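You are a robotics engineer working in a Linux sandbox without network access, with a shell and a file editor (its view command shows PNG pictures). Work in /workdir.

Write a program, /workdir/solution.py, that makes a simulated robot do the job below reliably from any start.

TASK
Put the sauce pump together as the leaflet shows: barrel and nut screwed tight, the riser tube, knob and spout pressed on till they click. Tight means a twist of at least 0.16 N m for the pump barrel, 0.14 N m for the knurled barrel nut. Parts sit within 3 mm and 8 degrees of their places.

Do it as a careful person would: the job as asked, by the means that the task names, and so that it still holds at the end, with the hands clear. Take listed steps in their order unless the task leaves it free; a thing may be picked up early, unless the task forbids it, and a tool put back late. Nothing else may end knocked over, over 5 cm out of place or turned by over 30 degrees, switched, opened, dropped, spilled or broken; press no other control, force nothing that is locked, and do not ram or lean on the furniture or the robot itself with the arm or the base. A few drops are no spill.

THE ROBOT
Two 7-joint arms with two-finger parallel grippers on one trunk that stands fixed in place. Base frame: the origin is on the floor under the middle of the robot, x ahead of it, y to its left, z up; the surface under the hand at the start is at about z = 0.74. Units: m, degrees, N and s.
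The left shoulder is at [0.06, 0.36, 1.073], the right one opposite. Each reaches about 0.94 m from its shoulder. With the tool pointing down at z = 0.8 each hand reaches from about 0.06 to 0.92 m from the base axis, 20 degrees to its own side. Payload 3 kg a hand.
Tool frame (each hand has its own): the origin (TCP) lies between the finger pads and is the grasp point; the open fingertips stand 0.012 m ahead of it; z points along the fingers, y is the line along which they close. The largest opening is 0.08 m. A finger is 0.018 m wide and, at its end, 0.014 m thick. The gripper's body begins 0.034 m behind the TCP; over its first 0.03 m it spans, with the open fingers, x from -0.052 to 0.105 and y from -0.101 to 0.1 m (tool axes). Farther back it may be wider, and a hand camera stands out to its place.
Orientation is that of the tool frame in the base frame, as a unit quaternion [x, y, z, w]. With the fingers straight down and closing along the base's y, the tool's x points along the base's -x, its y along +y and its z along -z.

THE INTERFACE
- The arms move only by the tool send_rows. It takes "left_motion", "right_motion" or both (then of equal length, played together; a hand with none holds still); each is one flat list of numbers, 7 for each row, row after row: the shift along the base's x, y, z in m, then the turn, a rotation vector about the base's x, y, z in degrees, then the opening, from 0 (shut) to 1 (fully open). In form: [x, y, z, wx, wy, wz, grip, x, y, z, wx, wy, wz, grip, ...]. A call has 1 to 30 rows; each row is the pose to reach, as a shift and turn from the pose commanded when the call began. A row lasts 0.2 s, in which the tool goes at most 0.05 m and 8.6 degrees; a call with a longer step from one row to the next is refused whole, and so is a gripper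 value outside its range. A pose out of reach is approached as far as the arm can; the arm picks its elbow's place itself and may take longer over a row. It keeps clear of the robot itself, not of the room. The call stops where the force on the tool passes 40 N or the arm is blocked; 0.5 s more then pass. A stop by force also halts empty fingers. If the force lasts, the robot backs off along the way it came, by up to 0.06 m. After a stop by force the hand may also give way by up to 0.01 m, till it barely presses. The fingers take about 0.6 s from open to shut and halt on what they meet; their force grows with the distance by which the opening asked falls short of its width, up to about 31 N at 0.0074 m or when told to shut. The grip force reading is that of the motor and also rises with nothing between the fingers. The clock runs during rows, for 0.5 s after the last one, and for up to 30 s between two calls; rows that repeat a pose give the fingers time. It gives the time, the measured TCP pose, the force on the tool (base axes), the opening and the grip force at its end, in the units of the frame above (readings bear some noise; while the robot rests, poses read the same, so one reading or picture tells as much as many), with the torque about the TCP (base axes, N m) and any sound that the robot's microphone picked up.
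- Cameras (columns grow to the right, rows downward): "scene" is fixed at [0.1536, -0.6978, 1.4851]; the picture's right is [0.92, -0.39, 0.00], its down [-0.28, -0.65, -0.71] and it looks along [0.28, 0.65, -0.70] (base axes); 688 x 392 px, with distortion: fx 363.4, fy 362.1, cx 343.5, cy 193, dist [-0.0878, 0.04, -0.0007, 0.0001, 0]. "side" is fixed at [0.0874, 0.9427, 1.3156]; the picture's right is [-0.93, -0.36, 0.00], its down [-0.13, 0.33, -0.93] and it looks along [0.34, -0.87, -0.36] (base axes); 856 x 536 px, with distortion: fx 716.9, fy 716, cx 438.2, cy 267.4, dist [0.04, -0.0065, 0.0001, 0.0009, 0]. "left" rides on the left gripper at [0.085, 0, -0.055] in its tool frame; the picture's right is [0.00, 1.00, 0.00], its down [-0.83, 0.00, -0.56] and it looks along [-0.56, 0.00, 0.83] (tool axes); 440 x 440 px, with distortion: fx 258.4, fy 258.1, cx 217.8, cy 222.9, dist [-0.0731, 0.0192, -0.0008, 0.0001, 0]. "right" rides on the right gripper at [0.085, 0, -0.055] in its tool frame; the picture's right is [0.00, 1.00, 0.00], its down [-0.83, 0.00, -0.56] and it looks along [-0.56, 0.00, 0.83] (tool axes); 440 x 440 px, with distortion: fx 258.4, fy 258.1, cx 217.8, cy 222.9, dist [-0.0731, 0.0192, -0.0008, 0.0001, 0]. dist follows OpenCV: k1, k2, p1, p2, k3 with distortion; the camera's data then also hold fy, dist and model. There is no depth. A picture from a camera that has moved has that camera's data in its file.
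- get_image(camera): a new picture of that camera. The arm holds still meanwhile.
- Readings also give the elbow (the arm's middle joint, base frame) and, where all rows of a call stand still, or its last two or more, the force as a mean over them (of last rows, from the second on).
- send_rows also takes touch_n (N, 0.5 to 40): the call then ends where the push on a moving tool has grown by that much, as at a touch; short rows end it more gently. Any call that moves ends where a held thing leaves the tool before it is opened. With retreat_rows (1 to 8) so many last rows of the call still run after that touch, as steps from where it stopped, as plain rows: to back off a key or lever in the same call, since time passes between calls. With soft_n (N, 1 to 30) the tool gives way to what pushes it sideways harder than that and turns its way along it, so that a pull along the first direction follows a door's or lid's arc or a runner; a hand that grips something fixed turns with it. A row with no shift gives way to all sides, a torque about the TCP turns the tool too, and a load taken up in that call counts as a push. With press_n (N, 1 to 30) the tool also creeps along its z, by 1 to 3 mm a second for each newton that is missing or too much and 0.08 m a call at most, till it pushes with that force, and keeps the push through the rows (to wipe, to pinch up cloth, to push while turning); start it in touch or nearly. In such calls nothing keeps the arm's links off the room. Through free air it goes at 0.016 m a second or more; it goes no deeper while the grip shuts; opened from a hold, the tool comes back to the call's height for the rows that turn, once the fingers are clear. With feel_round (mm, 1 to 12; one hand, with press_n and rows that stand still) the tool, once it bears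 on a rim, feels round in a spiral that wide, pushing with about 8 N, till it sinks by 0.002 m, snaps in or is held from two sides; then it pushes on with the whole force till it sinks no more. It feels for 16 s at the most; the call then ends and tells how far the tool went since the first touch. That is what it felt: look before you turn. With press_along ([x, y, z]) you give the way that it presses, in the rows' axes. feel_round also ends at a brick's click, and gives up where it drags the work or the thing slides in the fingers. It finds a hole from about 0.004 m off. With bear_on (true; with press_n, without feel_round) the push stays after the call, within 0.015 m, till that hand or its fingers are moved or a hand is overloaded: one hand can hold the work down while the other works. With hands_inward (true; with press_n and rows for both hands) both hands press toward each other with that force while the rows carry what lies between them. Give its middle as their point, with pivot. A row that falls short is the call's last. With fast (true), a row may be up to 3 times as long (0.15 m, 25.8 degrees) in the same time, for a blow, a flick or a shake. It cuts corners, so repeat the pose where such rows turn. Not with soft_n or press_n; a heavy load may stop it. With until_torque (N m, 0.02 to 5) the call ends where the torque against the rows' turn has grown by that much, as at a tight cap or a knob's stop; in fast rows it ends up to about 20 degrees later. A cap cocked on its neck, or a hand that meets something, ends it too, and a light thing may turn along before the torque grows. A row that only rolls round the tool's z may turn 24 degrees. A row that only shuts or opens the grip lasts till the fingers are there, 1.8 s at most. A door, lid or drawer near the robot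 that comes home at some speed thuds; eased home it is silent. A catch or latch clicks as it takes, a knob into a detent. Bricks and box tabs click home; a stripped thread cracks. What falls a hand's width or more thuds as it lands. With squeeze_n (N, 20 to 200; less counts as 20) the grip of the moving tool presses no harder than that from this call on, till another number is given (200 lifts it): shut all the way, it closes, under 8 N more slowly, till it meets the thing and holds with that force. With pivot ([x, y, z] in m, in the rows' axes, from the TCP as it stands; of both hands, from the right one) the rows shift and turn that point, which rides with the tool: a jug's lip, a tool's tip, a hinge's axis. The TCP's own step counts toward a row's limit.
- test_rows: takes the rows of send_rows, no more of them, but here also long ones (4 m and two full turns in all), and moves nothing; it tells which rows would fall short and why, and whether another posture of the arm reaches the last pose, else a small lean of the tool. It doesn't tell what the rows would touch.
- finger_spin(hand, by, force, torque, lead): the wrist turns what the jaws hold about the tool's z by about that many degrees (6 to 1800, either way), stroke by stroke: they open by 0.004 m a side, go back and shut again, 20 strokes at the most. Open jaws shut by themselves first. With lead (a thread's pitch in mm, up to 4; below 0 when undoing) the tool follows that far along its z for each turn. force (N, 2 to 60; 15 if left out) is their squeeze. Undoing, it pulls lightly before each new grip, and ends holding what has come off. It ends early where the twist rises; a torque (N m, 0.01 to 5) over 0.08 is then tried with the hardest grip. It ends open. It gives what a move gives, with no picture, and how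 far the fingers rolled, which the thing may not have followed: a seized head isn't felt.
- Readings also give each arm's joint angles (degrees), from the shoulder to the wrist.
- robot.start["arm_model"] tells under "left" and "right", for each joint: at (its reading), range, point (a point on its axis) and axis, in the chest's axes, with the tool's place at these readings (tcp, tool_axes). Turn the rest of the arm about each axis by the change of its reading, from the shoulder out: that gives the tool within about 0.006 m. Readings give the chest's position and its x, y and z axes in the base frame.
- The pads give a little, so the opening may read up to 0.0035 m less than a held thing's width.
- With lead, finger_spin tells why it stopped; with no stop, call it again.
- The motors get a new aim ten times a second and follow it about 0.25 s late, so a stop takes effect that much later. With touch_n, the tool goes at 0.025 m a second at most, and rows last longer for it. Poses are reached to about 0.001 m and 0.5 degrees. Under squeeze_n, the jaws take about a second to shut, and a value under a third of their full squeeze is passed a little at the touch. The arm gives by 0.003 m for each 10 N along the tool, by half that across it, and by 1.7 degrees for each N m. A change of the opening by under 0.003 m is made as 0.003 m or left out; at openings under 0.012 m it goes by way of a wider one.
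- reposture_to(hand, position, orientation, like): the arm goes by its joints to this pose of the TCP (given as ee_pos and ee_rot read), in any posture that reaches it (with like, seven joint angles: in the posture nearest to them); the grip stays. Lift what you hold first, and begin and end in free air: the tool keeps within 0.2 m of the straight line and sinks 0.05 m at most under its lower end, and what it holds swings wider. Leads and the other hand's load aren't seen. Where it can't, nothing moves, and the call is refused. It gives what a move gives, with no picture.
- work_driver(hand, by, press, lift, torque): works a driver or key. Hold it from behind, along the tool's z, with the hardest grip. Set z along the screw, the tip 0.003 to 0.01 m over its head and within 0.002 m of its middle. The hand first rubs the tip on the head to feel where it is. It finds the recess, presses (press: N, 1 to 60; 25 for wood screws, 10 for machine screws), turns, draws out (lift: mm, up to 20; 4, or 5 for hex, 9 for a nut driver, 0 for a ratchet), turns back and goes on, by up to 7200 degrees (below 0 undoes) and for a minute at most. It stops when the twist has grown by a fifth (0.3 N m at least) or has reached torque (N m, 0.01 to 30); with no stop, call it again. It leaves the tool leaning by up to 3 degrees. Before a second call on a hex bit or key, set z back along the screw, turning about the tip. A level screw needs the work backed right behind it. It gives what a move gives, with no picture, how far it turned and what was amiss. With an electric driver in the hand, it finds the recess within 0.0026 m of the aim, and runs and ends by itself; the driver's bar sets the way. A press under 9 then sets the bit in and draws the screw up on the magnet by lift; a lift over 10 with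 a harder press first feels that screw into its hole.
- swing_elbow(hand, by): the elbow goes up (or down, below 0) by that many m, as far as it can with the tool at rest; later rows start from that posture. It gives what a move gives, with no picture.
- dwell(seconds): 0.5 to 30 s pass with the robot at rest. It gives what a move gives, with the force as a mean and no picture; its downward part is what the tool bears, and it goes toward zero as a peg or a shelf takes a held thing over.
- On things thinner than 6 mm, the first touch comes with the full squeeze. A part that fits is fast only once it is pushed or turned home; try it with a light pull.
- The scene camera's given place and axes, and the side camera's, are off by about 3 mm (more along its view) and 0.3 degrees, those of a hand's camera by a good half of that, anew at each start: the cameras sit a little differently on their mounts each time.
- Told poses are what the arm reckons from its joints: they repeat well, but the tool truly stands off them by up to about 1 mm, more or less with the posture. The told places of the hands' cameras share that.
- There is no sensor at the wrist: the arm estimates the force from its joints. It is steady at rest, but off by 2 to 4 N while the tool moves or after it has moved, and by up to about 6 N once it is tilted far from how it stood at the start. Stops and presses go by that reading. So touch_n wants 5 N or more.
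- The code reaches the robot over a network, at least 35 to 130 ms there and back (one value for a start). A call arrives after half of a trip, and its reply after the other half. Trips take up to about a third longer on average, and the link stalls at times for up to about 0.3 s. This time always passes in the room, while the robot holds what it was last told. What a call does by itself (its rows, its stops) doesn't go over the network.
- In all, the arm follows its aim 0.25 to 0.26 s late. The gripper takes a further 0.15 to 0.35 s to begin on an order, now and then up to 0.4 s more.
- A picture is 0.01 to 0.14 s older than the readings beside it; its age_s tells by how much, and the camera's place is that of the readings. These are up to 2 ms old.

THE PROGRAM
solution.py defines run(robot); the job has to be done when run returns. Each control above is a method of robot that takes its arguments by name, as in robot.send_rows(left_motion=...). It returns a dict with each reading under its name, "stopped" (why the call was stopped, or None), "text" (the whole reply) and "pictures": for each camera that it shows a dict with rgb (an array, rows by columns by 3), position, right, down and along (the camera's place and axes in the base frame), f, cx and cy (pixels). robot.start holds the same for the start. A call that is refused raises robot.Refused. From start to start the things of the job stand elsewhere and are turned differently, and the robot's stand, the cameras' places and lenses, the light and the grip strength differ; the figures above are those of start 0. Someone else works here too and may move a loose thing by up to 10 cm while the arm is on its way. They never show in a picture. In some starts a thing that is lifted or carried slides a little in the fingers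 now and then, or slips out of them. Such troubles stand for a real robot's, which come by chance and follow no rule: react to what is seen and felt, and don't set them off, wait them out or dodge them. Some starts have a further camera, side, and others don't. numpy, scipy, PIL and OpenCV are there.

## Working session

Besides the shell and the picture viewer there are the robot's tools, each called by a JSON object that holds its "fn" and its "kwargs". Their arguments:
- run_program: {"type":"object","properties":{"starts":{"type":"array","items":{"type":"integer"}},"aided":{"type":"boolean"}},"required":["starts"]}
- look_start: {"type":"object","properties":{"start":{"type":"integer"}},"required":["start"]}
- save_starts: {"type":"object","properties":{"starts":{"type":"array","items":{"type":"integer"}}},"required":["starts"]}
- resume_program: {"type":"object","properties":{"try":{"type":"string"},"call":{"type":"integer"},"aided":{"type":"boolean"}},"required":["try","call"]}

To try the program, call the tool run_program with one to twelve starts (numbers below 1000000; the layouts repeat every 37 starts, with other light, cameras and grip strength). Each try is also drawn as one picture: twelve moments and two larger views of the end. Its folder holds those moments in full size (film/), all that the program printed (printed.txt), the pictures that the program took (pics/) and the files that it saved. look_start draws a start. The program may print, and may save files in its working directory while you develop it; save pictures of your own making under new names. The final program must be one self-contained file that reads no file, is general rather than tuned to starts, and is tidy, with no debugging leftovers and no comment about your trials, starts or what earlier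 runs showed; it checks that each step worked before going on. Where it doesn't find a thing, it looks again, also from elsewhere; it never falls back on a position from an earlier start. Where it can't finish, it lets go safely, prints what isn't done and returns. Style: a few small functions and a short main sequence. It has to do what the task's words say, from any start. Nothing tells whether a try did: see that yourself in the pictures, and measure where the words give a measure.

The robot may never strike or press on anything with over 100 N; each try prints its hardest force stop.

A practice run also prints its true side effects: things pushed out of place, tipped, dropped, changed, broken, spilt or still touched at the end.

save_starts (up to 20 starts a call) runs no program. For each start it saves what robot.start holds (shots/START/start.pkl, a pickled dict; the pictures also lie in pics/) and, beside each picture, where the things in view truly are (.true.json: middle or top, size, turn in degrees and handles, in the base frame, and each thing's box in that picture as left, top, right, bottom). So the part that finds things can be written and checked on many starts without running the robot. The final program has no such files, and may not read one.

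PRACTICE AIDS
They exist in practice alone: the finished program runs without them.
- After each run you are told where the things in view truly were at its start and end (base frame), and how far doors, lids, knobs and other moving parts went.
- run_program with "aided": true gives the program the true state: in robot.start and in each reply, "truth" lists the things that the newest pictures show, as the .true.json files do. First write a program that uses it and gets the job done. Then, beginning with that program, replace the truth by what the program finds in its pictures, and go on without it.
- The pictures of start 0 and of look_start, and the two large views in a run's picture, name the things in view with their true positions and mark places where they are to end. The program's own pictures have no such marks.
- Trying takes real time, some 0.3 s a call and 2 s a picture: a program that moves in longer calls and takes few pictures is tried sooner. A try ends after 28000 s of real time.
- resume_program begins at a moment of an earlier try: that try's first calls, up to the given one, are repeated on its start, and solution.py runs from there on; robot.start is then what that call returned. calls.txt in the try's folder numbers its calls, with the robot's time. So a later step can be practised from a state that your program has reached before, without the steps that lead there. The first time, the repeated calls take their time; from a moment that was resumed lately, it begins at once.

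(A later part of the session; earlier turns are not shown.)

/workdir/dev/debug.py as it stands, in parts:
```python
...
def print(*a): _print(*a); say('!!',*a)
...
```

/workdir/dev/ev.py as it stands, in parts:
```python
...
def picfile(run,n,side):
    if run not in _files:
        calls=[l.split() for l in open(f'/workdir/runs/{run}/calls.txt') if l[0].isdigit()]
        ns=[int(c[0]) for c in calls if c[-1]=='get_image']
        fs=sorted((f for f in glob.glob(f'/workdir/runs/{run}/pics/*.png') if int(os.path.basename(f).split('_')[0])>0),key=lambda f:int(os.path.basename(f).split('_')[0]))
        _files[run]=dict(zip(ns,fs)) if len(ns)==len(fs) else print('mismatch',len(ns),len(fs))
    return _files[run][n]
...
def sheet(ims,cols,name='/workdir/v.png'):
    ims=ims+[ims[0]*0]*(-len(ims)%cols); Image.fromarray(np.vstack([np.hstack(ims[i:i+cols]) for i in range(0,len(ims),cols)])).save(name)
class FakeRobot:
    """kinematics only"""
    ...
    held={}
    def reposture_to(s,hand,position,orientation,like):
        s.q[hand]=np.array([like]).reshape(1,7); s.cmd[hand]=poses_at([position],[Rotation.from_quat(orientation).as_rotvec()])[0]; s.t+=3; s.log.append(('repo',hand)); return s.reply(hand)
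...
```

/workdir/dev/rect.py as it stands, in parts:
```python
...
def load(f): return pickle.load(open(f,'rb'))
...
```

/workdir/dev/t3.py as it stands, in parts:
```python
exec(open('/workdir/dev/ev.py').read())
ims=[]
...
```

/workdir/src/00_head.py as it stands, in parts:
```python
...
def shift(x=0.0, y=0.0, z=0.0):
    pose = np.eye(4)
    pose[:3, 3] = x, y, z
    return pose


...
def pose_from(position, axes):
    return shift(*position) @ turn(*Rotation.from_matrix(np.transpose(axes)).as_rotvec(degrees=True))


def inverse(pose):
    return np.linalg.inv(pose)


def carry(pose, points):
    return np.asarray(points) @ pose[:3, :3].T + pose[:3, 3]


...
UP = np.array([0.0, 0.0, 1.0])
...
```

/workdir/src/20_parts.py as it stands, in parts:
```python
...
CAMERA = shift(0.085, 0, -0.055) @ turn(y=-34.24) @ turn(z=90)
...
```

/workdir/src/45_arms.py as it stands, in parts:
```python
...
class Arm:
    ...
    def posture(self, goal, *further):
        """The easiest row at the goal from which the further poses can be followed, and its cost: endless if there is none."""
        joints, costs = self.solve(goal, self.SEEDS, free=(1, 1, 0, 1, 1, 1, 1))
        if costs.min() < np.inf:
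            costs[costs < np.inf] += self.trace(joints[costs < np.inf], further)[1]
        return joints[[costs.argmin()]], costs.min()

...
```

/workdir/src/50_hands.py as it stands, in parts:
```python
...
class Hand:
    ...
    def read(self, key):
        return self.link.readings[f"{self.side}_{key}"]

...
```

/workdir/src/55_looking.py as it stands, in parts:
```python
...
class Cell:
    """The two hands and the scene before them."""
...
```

```bash
cd /workdir; python3 - <<'E'
exec(open('/workdir/dev/ev.py').read())
run='048_start201'
ims=[]
for n in (509,511,517,519,522,530,532,540,542,551,555,561):
    f=picfile(run,n,None); d=json.load(open(f[:-4]+'.json'))
    cam=pose_from(d['position'],[d['right'],d['down'],d['along']]); T=cam@inverse(CAMERA)
    print(n,os.path.basename(f),T[:3,3].round(3),T[:3,2].round(2),T[:3,0].round(2))
    im=np.array(Image.open(f).convert('RGB')); cv2.putText(im,f'{n} {os.path.basename(f)}',(5,20),0,0.6,(255,0,0),2); ims.append(im)
sheet(ims,4)
E
```

```text
509 560_right.png [ 0.608 -0.397  0.827] [ 0.    0.01 -1.  ] [-0.99  0.16 -0.  ]
511 562_right.png [ 0.604 -0.431  0.801] [-0.04  0.2  -0.98] [ 0.18 -0.96 -0.21]
517 568_right.png [ 0.602 -0.423  0.811] [-0.04  0.2  -0.98] [ 0.19 -0.96 -0.21]
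519 570_right.png [ 0.578 -0.001  1.052] [ 0.22  0.68 -0.7 ] [-0.92 -0.09 -0.38]
522 573_left.png [0.628 0.047 1.098] [ 0.21 -0.69 -0.69] [-0.96  0.   -0.29]
530 581_left.png [0.637 0.021 1.069] [ 0.22 -0.69 -0.69] [-0.95 -0.01 -0.3 ]
532 583_left.png [ 0.647 -0.104  0.945] [-0.25  0.05 -0.97] [-0.95  0.19  0.26]
540 593_right.png [ 0.67  -0.064  0.996] [ 0.   -0.01 -1.  ] [-0.93 -0.36 -0.  ]
542 595_right.png [ 0.64  -0.055  0.997] [ 0. -0. -1.] [ 0.52 -0.86  0.  ]
551 604_left.png [0.664 0.265 0.84 ] [ 0.  0. -1.] [0.24 0.97 0.  ]
555 608_left.png [0.658 0.243 0.821] [-0.02 -0.26 -0.97] [-0.13  0.96 -0.26]
561 615_left.png [0.656 0.232 0.832] [-0.02 -0.26 -0.97] [-0.13  0.96 -0.26]
```

View /workdir/v.png

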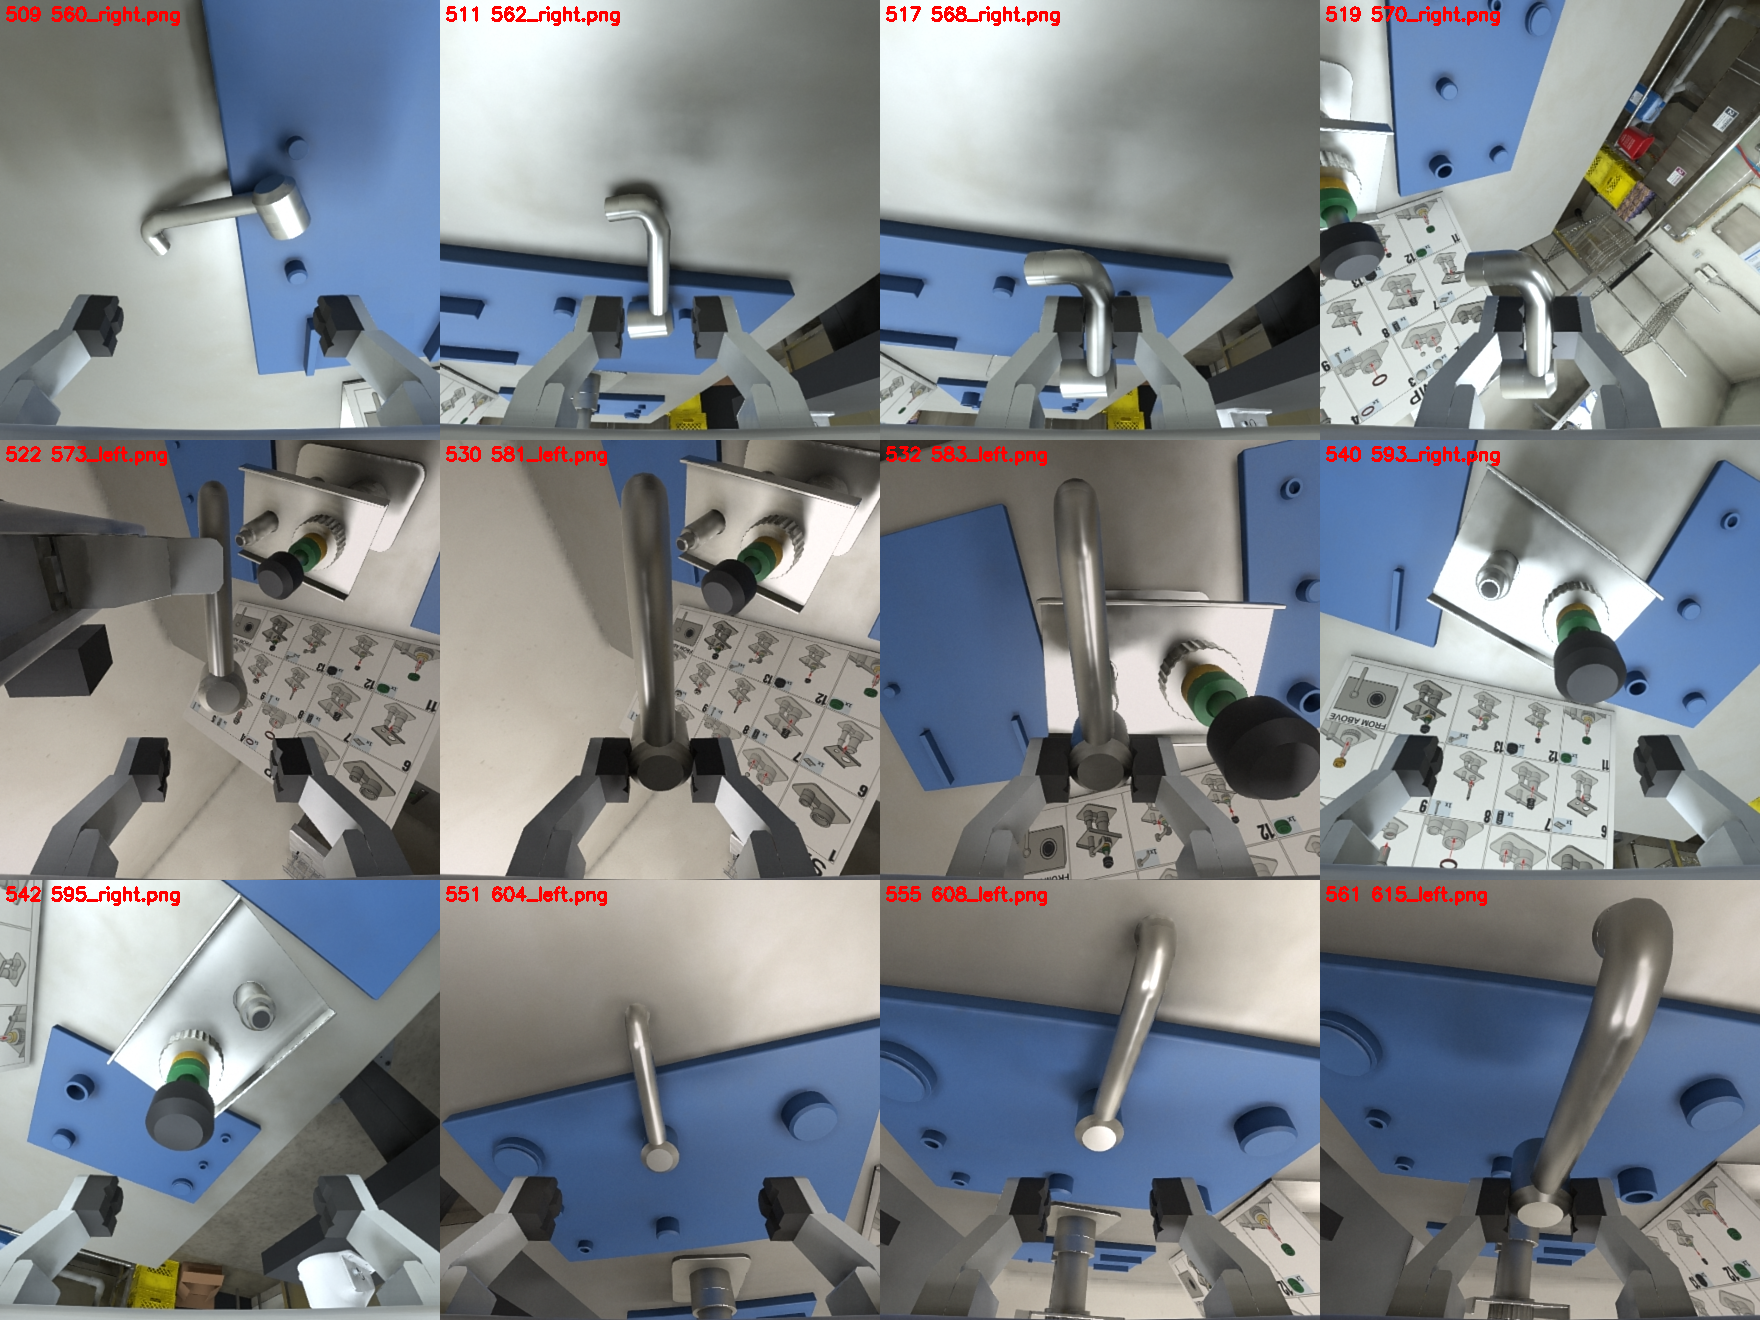

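```bash
cd /workdir; python3 - <<'E'
exec(open('/workdir/dev/ev.py').read())
run='048_start201'
f=picfile(run,532,None); d=json.load(open(f[:-4]+'.json')); print(d.keys())
cam=pose_from(d['position'],[d['right'],d['down'],d['along']]); T=cam@inverse(CAMERA)
c=Cell(FakeRobot()); h=c.hands[0]
print(h.arm.limits)
for dz in (0,-0.02,-0.04):
    print(h.arm.posture(shift(z=dz)@T), np.linalg.norm(carry(shift(z=dz)@T,-0.2*UP)-h.shoulder))
E
grep -h "out of reach" runs/04[2367]_*/log.txt runs/035_*/log.txt runs/030_*/log.txt | cut -c1-300 | head -20; cat runs/04[2367]_*/printed.txt | grep -v "let fall" | sed 's/[0-9]\+/N/g' | sort | uniq -c | sort -rn | head -30
```

```text
dict_keys(['position', 'right', 'down', 'along', 'f', 'cx', 'cy', 'fy', 'dist', 'model', 'age_s'])
[[-164.  -99. -164.    6. -164.  -33. -209.]
 [ 164.   99.  164.  174.  164.  179.  119.]]
(array([[36.47393213, 62.70559957,  0.        , 36.38590458,  6.37631673, 94.42151948, 24.7760571 ]]), np.float64(0.25841098471586355)) 0.797392905373038
(array([[36.51369321, 62.28264782,  0.        , 40.0632943 ,  6.3678846 , 91.18283271, 24.45348255]]), np.float64(0.2264881438200052)) 0.7960123643876053
(array([[36.54549394, 62.66407994,  0.        , 42.2855602 ,  6.37589832, 88.59177608, 24.19537009]]), np.float64(0.2140565251009905)) 0.7951326448943199
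     28 The pump is assembled.
     14 Trying again: there is no way to grasp the yellow collar.
     12 Trying again: the lid did not go home; it stayed N mm above its place.
      7 Trying again: the spring is not to be found.
      7 Trying again: the knob is not where it was.
      5 Trying again: the right hand missed the lid: N mm short, N mm open.
      4 Trying again: the riser left the left hand.
      4 Trying again: the lid is not where it was.
      4 Stopped: the lid is not in its place after N tries. Not done: lid, spring, plunger, nut, yellow collar, green collar, knob, spout
      3 Trying again: there is no way to grasp the lid.
      3 Trying again: the riser did not go home; it stayed N mm above its place.
      3 Trying again: the knob left the right hand.
      2 Trying again: the spout left the right hand.
      2 Trying again: the right hand missed the lid: -N mm short, N mm open.
      2 Trying again: the lid is not to be found.
      2 Trying again: the green collar is not where it was.
      2 Stopped: the yellow collar is not in its place after N tries. Not done: yellow collar, green collar, knob, spout
      1 Trying again: there is no way to grasp the seal.
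      1 Trying again: the yellow collar is not where it was.
      1 Trying again: the spout can't be handed over as it is held.
      1 Trying again: the nut left the right hand.
      1 Trying again: the barrel left the left hand.
      1 Stopped: the spring is not in its place after N tries. Not done: spring, plunger, nut, yellow collar, green collar, knob, spout
      1 Stopped: the knob is not in its place after N tries. Not done: knob, spout
```

{"fn": "run_program", "kwargs": {"starts": [210,211,212,213,214,215,216,217,218,219,220,221]}}

```text
start 210: the program ran to its end; ended at 1112 s after 491 calls; force stops 0; side effects: none; picture: runs/049_start210/film.png
truly, at the start (base frame, m): valve block middle [0.444, -0.021, 0.764], turned -85.0 degrees; large valve ball middle [0.39, 0.215, 0.771], turned -90.0 degrees; small valve ball middle [0.39, 0.145, 0.767], turned -90.0 degrees; barrel seal middle [0.395, 0.283, 0.764], turned -90.0 degrees; pump lid middle [0.608, -0.238, 0.772], turned -90.0 degrees; return spring middle [0.46, 0.193, 0.78], turned -51.0 degrees; plunger middle [0.326, 0.321, 0.794], turned 27.0 degrees; portion collar middle [0.471, -0.229, 0.759], turned 9.0 degrees; portion collar middle [0.403, -0.248, 0.759], turned -90.0 degrees; pump barrel middle [0.605, 0.275, 0.798], turned -90.0 degrees; riser tube middle [0.636, 0.176, 0.768], turned -99.0 degrees; knurled barrel nut middle [0.498, -0.173, 0.762], turned -90.0 degrees; plunger knob middle [0.403, -0.173, 0.765], turned -90.0 degrees; sauce spout middle [0.354, -0.306, 0.762], turned 96.0 degrees; barrel board middle [0.505, 0.215, 0.757], turned -90.0 degrees; lid board middle [0.508, -0.238, 0.752], turned -90.0 degrees
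truly, at the end (base frame, m): valve block middle [0.443, -0.021, 0.764], turned -88.0 degrees; large valve ball middle [0.442, 0.003, 0.757], turned -167.0 degrees; small valve ball middle [0.443, -0.064, 0.76], turned -77.0 degrees; barrel seal middle [0.442, 0.003, 0.773], turned -128.0 degrees; pump lid middle [0.443, -0.026, 0.857], turned -88.0 degrees; return spring middle [0.442, 0.003, 0.797], turned -128.0 degrees; plunger middle [0.441, 0.002, 0.879], turned -17.0 degrees; portion collar middle [0.441, 0.003, 0.878], turned 28.0 degrees; portion collar middle [0.442, 0.002, 0.89], turned -82.0 degrees; pump barrel middle [0.442, 0.002, 0.821], turned -131.0 degrees; riser tube middle [0.444, -0.063, 0.839], turned 52.0 degrees; knurled barrel nut middle [0.442, 0.002, 0.863], turned -116.0 degrees; plunger knob middle [0.441, 0.002, 0.935], turned -69.0 degrees; sauce spout middle [0.404, -0.065, 0.914], turned -88.0 degrees; lid board middle [0.508, -0.238, 0.752], turned -90.0 degrees; barrel board middle [0.505, 0.215, 0.757], turned -90.0 degrees
The pump is assembled.

start 211: the program ran to its end; ended at 1284 s after 590 calls; force stops 0; side effects: none; picture: runs/049_start211/film.png
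truly, at the start (base frame, m): valve block middle [0.647, -0.002, 0.764], turned -97.0 degrees; large valve ball middle [0.59, 0.215, 0.771], turned -90.0 degrees; small valve ball middle [0.59, 0.145, 0.767], turned -90.0 degrees; barrel seal middle [0.595, 0.283, 0.764], turned -90.0 degrees; pump lid middle [0.799, -0.233, 0.772], turned -90.0 degrees; return spring middle [0.632, 0.204, 0.78], turned -97.0 degrees; plunger middle [0.743, 0.188, 0.807], turned 52.0 degrees; portion collar middle [0.68, -0.249, 0.759], turned 22.0 degrees; portion collar middle [0.511, -0.252, 0.746], turned -155.0 degrees; pump barrel middle [0.805, 0.275, 0.798], turned -90.0 degrees; riser tube middle [0.845, 0.169, 0.768], turned -77.0 degrees; knurled barrel nut middle [0.689, -0.169, 0.762], turned -90.0 degrees; plunger knob middle [0.57, -0.171, 0.765], turned 83.0 degrees; sauce spout middle [0.707, -0.36, 0.76], turned -23.0 degrees; barrel board middle [0.705, 0.215, 0.757], turned -90.0 degrees; lid board middle [0.699, -0.234, 0.752], turned -90.0 degrees
truly, at the end (base frame, m): valve block middle [0.648, -0.002, 0.764], turned -99.0 degrees; large valve ball middle [0.652, 0.021, 0.757], turned -129.0 degrees; small valve ball middle [0.642, -0.044, 0.76], turned -92.0 degrees; barrel seal middle [0.652, 0.022, 0.773], turned -150.0 degrees; pump lid middle [0.648, -0.006, 0.857], turned -99.0 degrees; return spring middle [0.652, 0.022, 0.797], turned 30.0 degrees; plunger middle [0.652, 0.022, 0.879], turned 11.0 degrees; portion collar middle [0.652, 0.022, 0.878], turned 31.0 degrees; portion collar middle [0.653, 0.022, 0.89], turned -101.0 degrees; pump barrel middle [0.652, 0.022, 0.821], turned -112.0 degrees; riser tube middle [0.642, -0.043, 0.839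], turned -147.0 degrees; knurled barrel nut middle [0.652, 0.022, 0.863], turned -83.0 degrees; plunger knob middle [0.652, 0.022, 0.935], turned 107.0 degrees; sauce spout middle [0.603, -0.037, 0.914], turned -99.0 degrees
Trying again: the left hand missed the riser: 0 mm short, 0 mm open.
The pump is assembled.

start 212: the program ran to its end; ended at 1112 s after 500 calls; force stops 0; side effects: none; picture: runs/049_start212/film.png
truly, at the start (base frame, m): valve block middle [0.46, 0.001, 0.764], turned -96.0 degrees; large valve ball middle [0.39, 0.215, 0.771], turned -90.0 degrees; small valve ball middle [0.39, 0.145, 0.767], turned -90.0 degrees; barrel seal middle [0.395, 0.283, 0.764], turned -90.0 degrees; pump lid middle [0.616, -0.239, 0.772], turned -90.0 degrees; return spring middle [0.36, 0.342, 0.767], turned 166.0 degrees; plunger middle [0.332, 0.234, 0.794], turned -90.0 degrees; portion collar middle [0.323, -0.197, 0.746], turned -166.0 degrees; portion collar middle [0.434, -0.249, 0.759], turned 159.0 degrees; pump barrel middle [0.605, 0.275, 0.798], turned -90.0 degrees; riser tube middle [0.605, 0.165, 0.821], turned -90.0 degrees; knurled barrel nut middle [0.506, -0.174, 0.762], turned -90.0 degrees; plunger knob middle [0.411, -0.174, 0.765], turned -90.0 degrees; sauce spout middle [0.426, -0.401, 0.749], turned -156.0 degrees; lid board middle [0.516, -0.239, 0.752], turned -90.0 degrees; barrel board middle [0.505, 0.215, 0.757], turned -90.0 degrees
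truly, at the end (base frame, m): valve block middle [0.463, 0.002, 0.764], turned -98.0 degrees; large valve ball middle [0.467, 0.026, 0.757], turned 163.0 degrees; barrel seal middle [0.466, 0.026, 0.773], turned -85.0 degrees; pump lid middle [0.463, -0.002, 0.857], turned -98.0 degrees; return spring middle [0.465, 0.026, 0.797], turned 176.0 degrees; plunger middle [0.466, 0.025, 0.879], turned -103.0 degrees; portion collar middle [0.467, 0.026, 0.878], turned -88.0 degrees; portion collar middle [0.467, 0.026, 0.89], turned 173.0 degrees; pump barrel middle [0.466, 0.026, 0.821], turned -110.0 degrees; riser tube middle [0.457, -0.039, 0.839], turned -114.0 degrees; knurled barrel nut middle [0.466, 0.026, 0.863], turned -81.0 degrees; plunger knob middle [0.466, 0.025, 0.935], turned -82.0 degrees; sauce spout middle [0.417, -0.033, 0.914], turned -99.0 degrees; lid board middle [0.516, -0.239, 0.752], turned -90.0 degrees; barrel board middle [0.505, 0.215, 0.757], turned -90.0 degrees
The pump is assembled.

start 213: the program ran to its end; ended at 1200 s after 535 calls; force stops 0; side effects: none; picture: runs/049_start213/film.png
truly, at the start (base frame, m): valve block middle [0.56, 0.05, 0.764], turned -103.0 degrees; large valve ball middle [0.44, 0.265, 0.771], turned -90.0 degrees; small valve ball middle [0.44, 0.195, 0.767], turned -90.0 degrees; barrel seal middle [0.445, 0.333, 0.764], turned -90.0 degrees; pump lid middle [0.655, -0.175, 0.772], turned -90.0 degrees; return spring middle [0.582, 0.219, 0.78], turned 166.0 degrees; plunger middle [0.421, 0.464, 0.751], turned 171.0 degrees; portion collar middle [0.548, -0.201, 0.759], turned 41.0 degrees; portion collar middle [0.492, -0.186, 0.759], turned 69.0 degrees; pump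 barrel middle [0.655, 0.325, 0.798], turned -90.0 degrees; riser tube middle [0.655, 0.215, 0.821], turned -90.0 degrees; knurled barrel nut middle [0.518, -0.12, 0.762], turned 89.0 degrees; plunger knob middle [0.45, -0.11, 0.765], turned -90.0 degrees; sauce spout middle [0.594, -0.326, 0.749], turned -49.0 degrees; lid board middle [0.555, -0.175, 0.752], turned -90.0 degrees; barrel board middle [0.555, 0.265, 0.757], turned -90.0 degrees
truly, at the end (base frame, m): valve block middle [0.562, 0.052, 0.764], turned -103.0 degrees; large valve ball middle [0.568, 0.075, 0.757], turned -102.0 degrees; small valve ball middle [0.553, 0.011, 0.76], turned -126.0 degrees; barrel seal middle [0.567, 0.075, 0.773], turned -124.0 degrees; pump lid middle [0.562, 0.047, 0.857], turned -103.0 degrees; return spring middle [0.568, 0.075, 0.797], turned 176.0 degrees; plunger middle [0.567, 0.074, 0.879], turned 13.0 degrees; portion collar middle [0.567, 0.075, 0.878], turned -12.0 degrees; portion collar middle [0.567, 0.075, 0.89], turned 62.0 degrees; pump barrel middle [0.567, 0.075, 0.821], turned -110.0 degrees; riser tube middle [0.552, 0.011, 0.839], turned -102.0 degrees; knurled barrel nut middle [0.567, 0.075, 0.863], turned 150.0 degrees; plunger knob middle [0.567, 0.074, 0.935], turned -56.0 degrees; sauce spout middle [0.513, 0.019, 0.914], turned -102.0 degrees; barrel board middle [0.555, 0.265, 0.757], turned -90.0 degrees
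The pump is assembled.

start 214: the program ran to its end; ended at 1239 s after 482 calls; force stops 0; side effects: none; picture: runs/049_start214/film.png
truly, at the start (base frame, m): valve block middle [0.448, -0.045, 0.764], turned -97.0 degrees; large valve ball middle [0.39, 0.165, 0.771], turned -90.0 degrees; small valve ball middle [0.39, 0.095, 0.767], turned -90.0 degrees; barrel seal middle [0.395, 0.233, 0.764], turned -90.0 degrees; pump lid middle [0.605, -0.275, 0.772], turned -90.0 degrees; return spring middle [0.436, 0.151, 0.78], turned -149.0 degrees; plunger middle [0.355, 0.292, 0.794], turned 116.0 degrees; portion collar middle [0.428, -0.273, 0.759], turned 24.0 degrees; portion collar middle [0.328, -0.262, 0.746], turned 86.0 degrees; pump barrel middle [0.605, 0.225, 0.798], turned -90.0 degrees; riser tube middle [0.569, 0.124, 0.768], turned -139.0 degrees; knurled barrel nut middle [0.495, -0.21, 0.762], turned -90.0 degrees; plunger knob middle [0.354, -0.199, 0.765], turned 110.0 degrees; sauce spout middle [0.387, -0.343, 0.762], turned -141.0 degrees; lid board middle [0.505, -0.275, 0.752], turned -90.0 degrees; sauce pump leaflet middle [0.812, -0.017, 0.873], turned -80.0 degrees
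truly, at the end (base frame, m): valve block middle [0.449, -0.044, 0.764], turned -98.0 degrees; large valve ball middle [0.453, -0.019, 0.757], turned -159.0 degrees; small valve ball middle [0.443, -0.084, 0.76], turned -88.0 degrees; barrel seal middle [0.452, -0.02, 0.773], turned -85.0 degrees; pump lid middle [0.449, -0.048, 0.857], turned -98.0 degrees; return spring middle [0.453, -0.02, 0.797], turned -143.0 degrees; plunger middle [0.452, -0.02, 0.879], turned 80.0 degrees; portion collar middle [0.453, -0.02, 0.878], turned 27.0 degrees; portion collar middle [0.453, -0.02, 0.89], turned -160.0 degrees; pump barrel middle [0.452, -0.02, 0.821], turned -112.0 degrees; riser tube middle [0.443, -0.085, 0.839], turned 32.0 degrees; knurled barrel nut middle [0.452, -0.02, 0.863], turned -109.0 degrees; plunger knob middle [0.452, -0.02, 0.935], turned 106.0 degrees; sauce spout middle [0.387, -0.343, 0.762], turned -142.0 degrees; lid board middle [0.505, -0.275, 0.752], turned -90.0 degrees; barrel board middle [0.505, 0.165, 0.757], turned -90.0 degrees
Trying again: the left hand has no way to [ 0.36 -0.35  0.81].
Trying again: the left hand has no way to [ 0.36 -0.35  0.81].
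Trying again: the left hand has no way to [ 0.36 -0.35  0.81].
Trying again: the left hand has no way to [ 0.36 -0.35  0.81].
Trying again: the left hand has no way to [ 0.36 -0.35  0.81].
Trying again: the left hand has no way to [ 0.36 -0.35  0.81].
Trying again: the left hand has no way to [ 0.36 -0.35  0.81].
Trying again: the left hand has no way to [ 0.36 -0.35  0.81].
Stopped: the spout is not in its place after 8 tries. Not done: spout

start 215: the program ran to its end; ended at 1135 s after 490 calls; force stops 0; side effects: none; picture: runs/049_start215/film.png
truly, at the start (base frame, m): valve block middle [0.482, -0.012, 0.764], turned -104.0 degrees; large valve ball middle [0.44, 0.215, 0.771], turned -90.0 degrees; small valve ball middle [0.44, 0.145, 0.767], turned -90.0 degrees; barrel seal middle [0.445, 0.283, 0.764], turned -90.0 degrees; pump lid middle [0.647, -0.246, 0.772], turned -93.0 degrees; return spring middle [0.381, 0.254, 0.767], turned -110.0 degrees; plunger middle [0.492, 0.17, 0.807], turned -10.0 degrees; portion collar middle [0.386, -0.22, 0.755], turned -51.0 degrees; portion collar middle [0.459, -0.222, 0.759], turned 162.0 degrees; pump barrel middle [0.655, 0.275, 0.798], turned -90.0 degrees; riser tube middle [0.655, 0.165, 0.821], turned -90.0 degrees; knurled barrel nut middle [0.541, -0.175, 0.762], turned -93.0 degrees; plunger knob middle [0.446, -0.17, 0.765], turned -93.0 degrees; sauce spout middle [0.419, -0.365, 0.756], turned -94.0 degrees; barrel board middle [0.555, 0.215, 0.757], turned -90.0 degrees; lid board middle [0.547, -0.24, 0.752], turned -93.0 degrees
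truly, at the end (base frame, m): valve block middle [0.482, -0.013, 0.764], turned -105.0 degrees; large valve ball middle [0.489, 0.011, 0.757], turned -162.0 degrees; small valve ball middle [0.47, -0.053, 0.76], turned -59.0 degrees; barrel seal middle [0.488, 0.01, 0.773], turned -159.0 degrees; pump lid middle [0.481, -0.017, 0.857], turned -106.0 degrees; return spring middle [0.489, 0.01, 0.797], turned -139.0 degrees; plunger middle [0.488, 0.01, 0.879], turned -17.0 degrees; portion collar middle [0.488, 0.01, 0.878], turned 64.0 degrees; portion collar middle [0.488, 0.01, 0.89], turned -176.0 degrees; pump barrel middle [0.488, 0.011, 0.821], turned -106.0 degrees; riser tube middle [0.471, -0.053, 0.839], turned -103.0 degrees; knurled barrel nut middle [0.488, 0.011, 0.863], turned -101.0 degrees; plunger knob middle [0.488, 0.01, 0.935], turned -82.0 degrees; sauce spout middle [0.432, -0.042, 0.914], turned -106.0 degrees; lid board middle [0.547, -0.24, 0.752], turned -93.0 degrees; barrel board middle [0.555, 0.215, 0.757], turned -90.0 degrees
Trying again: the green collar is not where it was.
The pump is assembled.

start 216: the program ran to its end; ended at 1143 s after 501 calls; force stops 0; side effects: none; picture: runs/049_start216/film.png
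truly, at the start (base frame, m): valve block middle [0.502, -0.159, 0.764], turned -95.0 degrees; large valve ball middle [0.44, 0.065, 0.771], turned -90.0 degrees; small valve ball middle [0.44, -0.005, 0.767], turned -90.0 degrees; barrel seal middle [0.445, 0.133, 0.764], turned -90.0 degrees; pump lid middle [0.659, -0.382, 0.772], turned -91.0 degrees; return spring middle [0.445, 0.191, 0.767], turned 134.0 degrees; plunger middle [0.54, 0.115, 0.807], turned -90.0 degrees; portion collar middle [0.51, -0.372, 0.759], turned -127.0 degrees; portion collar middle [0.454, -0.389, 0.759], turned -91.0 degrees; pump barrel middle [0.655, 0.125, 0.798], turned -90.0 degrees; riser tube middle [0.717, 0.032, 0.766], turned 82.0 degrees; knurled barrel nut middle [0.544, -0.302, 0.762], turned -104.0 degrees; plunger knob middle [0.41, -0.313, 0.765], turned 81.0 degrees; sauce spout middle [0.435, -0.498, 0.756], turned -55.0 degrees; barrel board middle [0.555, 0.065, 0.757], turned -90.0 degrees; lid board middle [0.559, -0.381, 0.752], turned -91.0 degrees
truly, at the end (base frame, m): valve block middle [0.501, -0.158, 0.764], turned -96.0 degrees; large valve ball middle [0.504, -0.134, 0.757], turned -78.0 degrees; small valve ball middle [0.495, -0.199, 0.76], turned -87.0 degrees; barrel seal middle [0.503, -0.134, 0.773], turned -148.0 degrees; pump lid middle [0.5, -0.162, 0.857], turned -97.0 degrees; return spring middle [0.503, -0.134, 0.797], turned 156.0 degrees; plunger middle [0.503, -0.135, 0.879], turned -108.0 degrees; portion collar middle [0.503, -0.134, 0.878], turned -86.0 degrees; portion collar middle [0.503, -0.134, 0.89], turned -100.0 degrees; pump barrel middle [0.503, -0.134, 0.821], turned -107.0 degrees; riser tube middle [0.496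, -0.2, 0.839], turned 62.0 degrees; knurled barrel nut middle [0.503, -0.134, 0.863], turned 177.0 degrees; plunger knob middle [0.503, -0.135, 0.935], turned 56.0 degrees; sauce spout middle [0.456, -0.195, 0.914], turned -97.0 degrees; lid board middle [0.559, -0.381, 0.752], turned -91.0 degrees
The pump is assembled.

start 217: the program ran to its end; ended at 1080 s after 483 calls; force stops 0; side effects: none; picture: runs/049_start217/film.png
truly, at the start (base frame, m): valve block middle [0.492, -0.057, 0.764], turned -105.0 degrees; large valve ball middle [0.44, 0.165, 0.771], turned -90.0 degrees; small valve ball middle [0.44, 0.095, 0.767], turned -90.0 degrees; barrel seal middle [0.445, 0.233, 0.764], turned -90.0 degrees; pump lid middle [0.655, -0.275, 0.772], turned -90.0 degrees; return spring middle [0.511, 0.136, 0.78], turned 23.0 degrees; plunger middle [0.378, 0.141, 0.794], turned 41.0 degrees; portion collar middle [0.549, -0.269, 0.759], turned 179.0 degrees; portion collar middle [0.373, -0.269, 0.746], turned -27.0 degrees; pump barrel middle [0.655, 0.225, 0.798], turned -90.0 degrees; riser tube middle [0.655, 0.115, 0.821], turned -90.0 degrees; knurled barrel nut middle [0.545, -0.21, 0.762], turned -90.0 degrees; plunger knob middle [0.477, -0.216, 0.765], turned -136.0 degrees; sauce spout middle [0.424, -0.349, 0.762], turned -86.0 degrees; lid board middle [0.555, -0.275, 0.752], turned -90.0 degrees; barrel board middle [0.555, 0.165, 0.757], turned -90.0 degrees
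truly, at the end (base frame, m): valve block middle [0.491, -0.057, 0.764], turned -106.0 degrees; large valve ball middle [0.497, -0.034, 0.757], turned -165.0 degrees; small valve ball middle [0.48, -0.097, 0.76], turned 165.0 degrees; barrel seal middle [0.498, -0.034, 0.773], turned -95.0 degrees; pump lid middle [0.489, -0.062, 0.857], turned -106.0 degrees; return spring middle [0.497, -0.034, 0.797], turned 19.0 degrees; plunger middle [0.497, -0.035, 0.879], turned 41.0 degrees; portion collar middle [0.498, -0.034, 0.878], turned -180.0 degrees; portion collar middle [0.498, -0.034, 0.89], turned 37.0 degrees; pump barrel middle [0.498, -0.034, 0.821], turned -108.0 degrees; riser tube middle [0.479, -0.098, 0.839], turned -111.0 degrees; knurled barrel nut middle [0.498, -0.034, 0.863], turned -171.0 degrees; plunger knob middle [0.497, -0.035, 0.935], turned -143.0 degrees; sauce spout middle [0.441, -0.086, 0.914], turned -107.0 degrees; lid board middle [0.555, -0.275, 0.752], turned -90.0 degrees
The pump is assembled.

start 218: the program ran to its end; ended at 1103 s after 486 calls; force stops 0; side effects: none; picture: runs/049_start218/film.png
truly, at the start (base frame, m): valve block middle [0.486, -0.048, 0.764], turned -101.0 degrees; large valve ball middle [0.44, 0.165, 0.771], turned -90.0 degrees; small valve ball middle [0.44, 0.095, 0.767], turned -90.0 degrees; barrel seal middle [0.445, 0.233, 0.764], turned -90.0 degrees; pump lid middle [0.652, -0.283, 0.772], turned -90.0 degrees; return spring middle [0.57, 0.121, 0.78], turned 85.0 degrees; plunger middle [0.382, 0.205, 0.794], turned -2.0 degrees; portion collar middle [0.567, -0.302, 0.759], turned -62.0 degrees; portion collar middle [0.456, -0.282, 0.759], turned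 -2.0 degrees; pump barrel middle [0.655, 0.225, 0.798], turned -90.0 degrees; riser tube middle [0.703, 0.119, 0.768], turned -90.0 degrees; knurled barrel nut middle [0.527, -0.21, 0.762], turned -81.0 degrees; plunger knob middle [0.423, -0.2, 0.765], turned -76.0 degrees; sauce spout middle [0.452, -0.456, 0.749], turned 158.0 degrees; lid board middle [0.552, -0.283, 0.752], turned -90.0 degrees; sauce pump leaflet middle [0.839, -0.104, 0.873], turned -89.0 degrees
truly, at the end (base frame, m): valve block middle [0.485, -0.047, 0.764], turned -101.0 degrees; large valve ball middle [0.49, -0.022, 0.757], turned -103.0 degrees; small valve ball middle [0.477, -0.087, 0.76], turned -78.0 degrees; barrel seal middle [0.49, -0.023, 0.773], turned -162.0 degrees; pump lid middle [0.486, -0.051, 0.857], turned -101.0 degrees; return spring middle [0.491, -0.023, 0.797], turned 92.0 degrees; plunger middle [0.491, -0.023, 0.879], turned -27.0 degrees; portion collar middle [0.491, -0.023, 0.878], turned -57.0 degrees; portion collar middle [0.491, -0.023, 0.89], turned 11.0 degrees; pump barrel middle [0.49, -0.023, 0.821], turned -104.0 degrees; riser tube middle [0.477, -0.088, 0.839], turned 82.0 degrees; knurled barrel nut middle [0.49, -0.023, 0.863], turned -107.0 degrees; plunger knob middle [0.491, -0.023, 0.935], turned -82.0 degrees; sauce spout middle [0.438, -0.08, 0.914], turned -101.0 degrees; lid board middle [0.552, -0.283, 0.752], turned -90.0 degrees
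The pump is assembled.

start 219: the program ran to its end; ended at 1183 s after 533 calls; force stops 0; side effects: none; picture: runs/049_start219/film.png
truly, at the start (base frame, m): valve block middle [0.624, 0.056, 0.764], turned -86.0 degrees; large valve ball middle [0.54, 0.265, 0.771], turned -90.0 degrees; small valve ball middle [0.54, 0.195, 0.767], turned -90.0 degrees; barrel seal middle [0.545, 0.333, 0.764], turned -90.0 degrees; pump lid middle [0.755, -0.175, 0.772], turned -90.0 degrees; return spring middle [0.597, 0.258, 0.78], turned -19.0 degrees; plunger middle [0.64, 0.315, 0.807], turned -90.0 degrees; portion collar middle [0.506, -0.2, 0.759], turned -86.0 degrees; portion collar middle [0.472, -0.137, 0.746], turned -149.0 degrees; pump barrel middle [0.755, 0.325, 0.798], turned -90.0 degrees; riser tube middle [0.788, 0.226, 0.768], turned -107.0 degrees; knurled barrel nut middle [0.637, -0.123, 0.762], turned 118.0 degrees; plunger knob middle [0.536, -0.107, 0.765], turned -38.0 degrees; sauce spout middle [0.603, -0.27, 0.761], turned 35.0 degrees; lid board middle [0.655, -0.175, 0.752], turned -90.0 degrees; barrel board middle [0.655, 0.265, 0.757], turned -90.0 degrees
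truly, at the end (base frame, m): valve block middle [0.627, 0.06, 0.764], turned -88.0 degrees; large valve ball middle [0.627, 0.084, 0.757], turned -114.0 degrees; small valve ball middle [0.629, 0.017, 0.76], turned -66.0 degrees; barrel seal middle [0.626, 0.083, 0.773], turned -161.0 degrees; pump lid middle [0.628, 0.055, 0.857], turned -88.0 degrees; return spring middle [0.626, 0.084, 0.797], turned -71.0 degrees; plunger middle [0.626, 0.083, 0.879], turned -128.0 degrees; portion collar middle [0.627, 0.083, 0.878], turned -104.0 degrees; portion collar middle [0.627, 0.083, 0.89], turned -39.0 degrees; pump barrel middle [0.626, 0.084, 0.821], turned -112.0 degrees; riser tube middle [0.628, 0.018, 0.839], turned -62.0 degrees; knurled barrel nut middle [0.626, 0.084, 0.863], turned 110.0 degrees; plunger knob middle [0.626, 0.083, 0.935], turned -18.0 degrees; sauce spout middle [0.589, 0.017, 0.914], turned -89.0 degrees
Trying again: the spring is not where it was.
The pump is assembled.

start 220: the program ran to its end; ended at 1198 s after 542 calls; force stops 1, the hardest at 40 N; side effects: none; picture: runs/049_start220/film.png
truly, at the start (base frame, m): valve block middle [0.635, -0.06, 0.764], turned -77.0 degrees; large valve ball middle [0.54, 0.165, 0.771], turned -90.0 degrees; small valve ball middle [0.54, 0.095, 0.767], turned -90.0 degrees; barrel seal middle [0.545, 0.233, 0.764], turned -90.0 degrees; pump lid middle [0.755, -0.275, 0.772], turned -90.0 degrees; return spring middle [0.598, 0.126, 0.78], turned 125.0 degrees; plunger middle [0.476, 0.247, 0.794], turned 8.0 degrees; portion collar middle [0.605, -0.303, 0.759], turned 143.0 degrees; portion collar middle [0.491, -0.285, 0.754], turned 14.0 degrees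; pump barrel middle [0.755, 0.225, 0.798], turned -90.0 degrees; riser tube middle [0.722, 0.121, 0.768], turned -106.0 degrees; knurled barrel nut middle [0.645, -0.219, 0.762], turned -99.0 degrees; plunger knob middle [0.531, -0.2, 0.765], turned 160.0 degrees; sauce spout middle [0.632, -0.431, 0.749], turned 171.0 degrees; lid board middle [0.655, -0.275, 0.752], turned -90.0 degrees; barrel board middle [0.655, 0.165, 0.757], turned -90.0 degrees
truly, at the end (base frame, m): valve block middle [0.634, -0.059, 0.764], turned -78.0 degrees; large valve ball middle [0.628, -0.035, 0.757], turned -162.0 degrees; small valve ball middle [0.643, -0.099, 0.76], turned -87.0 degrees; barrel seal middle [0.629, -0.036, 0.773], turned -146.0 degrees; pump lid middle [0.636, -0.063, 0.857], turned -78.0 degrees; return spring middle [0.628, -0.035, 0.797], turned 134.0 degrees; plunger middle [0.629, -0.036, 0.879], turned 22.0 degrees; portion collar middle [0.629, -0.036, 0.878], turned 154.0 degrees; portion collar middle [0.629, -0.036, 0.89], turned 124.0 degrees; pump barrel middle [0.629, -0.035, 0.821], turned -95.0 degrees; riser tube middle [0.643, -0.1, 0.839], turned 83.0 degrees; knurled barrel nut middle [0.629, -0.035, 0.863], turned -110.0 degrees; plunger knob middle [0.629, -0.036, 0.935], turned 132.0 degrees; sauce spout middle [0.604, -0.107, 0.914], turned -79.0 degrees
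The pump is assembled.

start 221: the program ran to its end; ended at 1132 s after 518 calls; force stops 0; side effects: none; picture: runs/049_start221/film.png
truly, at the start (base frame, m): valve block middle [0.671, 0.047, 0.764], turned -88.0 degrees; large valve ball middle [0.59, 0.265, 0.771], turned -90.0 degrees; small valve ball middle [0.59, 0.195, 0.767], turned -90.0 degrees; barrel seal middle [0.595, 0.333, 0.764], turned -90.0 degrees; pump lid middle [0.805, -0.175, 0.772], turned -90.0 degrees; return spring middle [0.567, 0.42, 0.767], turned 45.0 degrees; plunger middle [0.652, 0.226, 0.807], turned 106.0 degrees; portion collar middle [0.694, -0.175, 0.759], turned -138.0 degrees; portion collar middle [0.624, -0.168, 0.759], turned 17.0 degrees; pump barrel middle [0.805, 0.325, 0.798], turned -90.0 degrees; riser tube middle [0.805, 0.215, 0.821], turned -90.0 degrees; knurled barrel nut middle [0.695, -0.11, 0.762], turned -90.0 degrees; plunger knob middle [0.589, -0.099, 0.765], turned 83.0 degrees; sauce spout middle [0.731, -0.297, 0.756], turned -166.0 degrees; lid board middle [0.705, -0.175, 0.752], turned -90.0 degrees; barrel board middle [0.705, 0.265, 0.757], turned -90.0 degrees
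truly, at the end (base frame, m): valve block middle [0.67, 0.048, 0.764], turned -90.0 degrees; large valve ball middle [0.67, 0.072, 0.757], turned -92.0 degrees; small valve ball middle [0.67, 0.007, 0.76], turned -32.0 degrees; barrel seal middle [0.67, 0.072, 0.773], turned -141.0 degrees; pump lid middle [0.671, 0.044, 0.857], turned -90.0 degrees; return spring middle [0.67, 0.073, 0.797], turned 44.0 degrees; plunger middle [0.67, 0.072, 0.879], turned 84.0 degrees; portion collar middle [0.67, 0.073, 0.878], turned -129.0 degrees; portion collar middle [0.67, 0.073, 0.89], turned 59.0 degrees; pump barrel middle [0.67, 0.072, 0.821], turned -87.0 degrees; riser tube middle [0.67, 0.006, 0.839], turned -154.0 degrees; knurled barrel nut middle [0.67, 0.072, 0.863], turned -78.0 degrees; plunger knob middle [0.67, 0.072, 0.935], turned -169.0 degrees; sauce spout middle [0.63, 0.007, 0.914], turned -90.0 degrees
The pump is assembled.
```

```bash
cd /workdir; python3 - <<'E'
exec(open('/workdir/dev/ev.py').read())
def shots(run,lo,hi):
    calls=[l.split() for l in open(f'/workdir/runs/{run}/calls.txt') if l[0].isdigit()]
    out=[]
    for c in calls:
        if c[-1]=='get_image' and lo<=int(c[0])<=hi:
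            f=picfile(run,int(c[0]),None); d=json.load(open(f[:-4]+'.json'))
            T=pose_from(d['position'],[d['right'],d['down'],d['along']])@inverse(CAMERA)
            out.append((int(c[0]),float(c[1]),f,T))
    return out
for run in ('049_start212','048_start202','049_start220'):
    print(run,[(n,T[:3,3].round(2).tolist()) for n,t,f,T in shots(run,45,105)])
E
sed -n 60,100p runs/048_start202/calls.txt | tr '\n' '|'
```

```text
049_start212 [(48, [0.47, -0.04, 0.83]), (50, [0.39, 0.15, 0.84]), (52, [0.39, 0.15, 0.84]), (54, [0.39, 0.15, 0.82]), (60, [0.39, 0.15, 0.82]), (62, [0.46, -0.04, 0.81]), (69, [0.45, -0.11, 0.83]), (71, [0.39, 0.28, 0.83]), (73, [0.39, 0.28, 0.83]), (75, [0.39, 0.28, 0.82]), (82, [0.39, 0.28, 0.82]), (84, [0.46, 0.03, 0.81]), (93, [0.47, -0.04, 0.83]), (95, [0.6, 0.28, 0.87]), (97, [0.6, 0.28, 0.88]), (99, [0.6, 0.28, 0.88]), (105, [0.6, 0.28, 0.89])]
048_start202 [(46, [0.43, 0.16, 0.84]), (50, [0.43, 0.16, 0.84]), (52, [0.43, 0.16, 0.81]), (58, [0.43, 0.16, 0.82]), (60, [0.52, -0.03, 0.81]), (67, [0.53, -0.1, 0.83]), (69, [0.44, 0.3, 0.83]), (71, [0.44, 0.3, 0.89]), (73, [0.44, 0.3, 0.82]), (82, [0.41, 0.25, 0.99]), (84, [0.39, 0.33, 0.99]), (86, [0.47, 0.35, 0.99]), (88, [0.5, 0.28, 0.99]), (90, [0.44, 0.3, 0.83]), (94, [0.44, 0.3, 0.89]), (96, [0.44, 0.3, 0.82]), (103, [0.44, 0.3, 0.82]), (105, [0.51, 0.03, 0.81])]
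049_start220 [(47, [0.54, 0.1, 0.84]), (49, [0.54, 0.1, 0.84]), (51, [0.54, 0.1, 0.81]), (57, [0.54, 0.1, 0.82]), (59, [0.65, -0.1, 0.81]), (65, [0.65, -0.17, 0.83]), (67, [0.54, 0.23, 0.88]), (69, [0.54, 0.23, 0.83]), (71, [0.55, 0.23, 0.82]), (78, [0.55, 0.23, 0.83]), (80, [0.63, -0.04, 0.81]), (87, [0.64, -0.1, 0.83]), (89, [0.76, 0.23, 0.87]), (91, [0.75, 0.23, 0.87]), (93, [0.76, 0.23, 0.88]), (99, [0.76, 0.23, 0.89]), (101, [0.63, -0.03, 0.89])]
60 144.9 s get_image|61 146.7 s send_rows|62 147.6 s send_rows|63 149.6 s send_rows|64 150.8 s send_rows|65 151.9 s send_rows|66 154.8 s send_rows|67 154.8 s get_image|68 159.8 s send_rows|69 159.8 s get_image|70 164.8 s send_rows|71 164.9 s get_image|72 173.0 s send_rows|73 173.1 s get_image|74 174.3 s send_rows|75 175.2 s send_rows|76 178.0 s send_rows|77 180.2 s send_rows|78 181.3 s send_rows|79 183.1 s send_rows|80 185.7 s send_rows|81 189.4 s reposture_to|82 189.5 s get_image|83 192.8 s reposture_to|84 192.9 s get_image|85 196.3 s send_rows|86 196.3 s get_image|87 198.8 s reposture_to|88 198.9 s get_image|89 209.9 s send_rows|90 209.9 s get_image|91 211.6 s send_rows|92 214.8 s reposture_to|93 215.7 s send_rows|94 215.8 s get_image|95 225.8 s send_rows|96 225.9 s get_image|97 227.1 s send_rows|98 228.0 s send_rows|99 230.8 s send_rows|100 233.0 s send_rows|
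```

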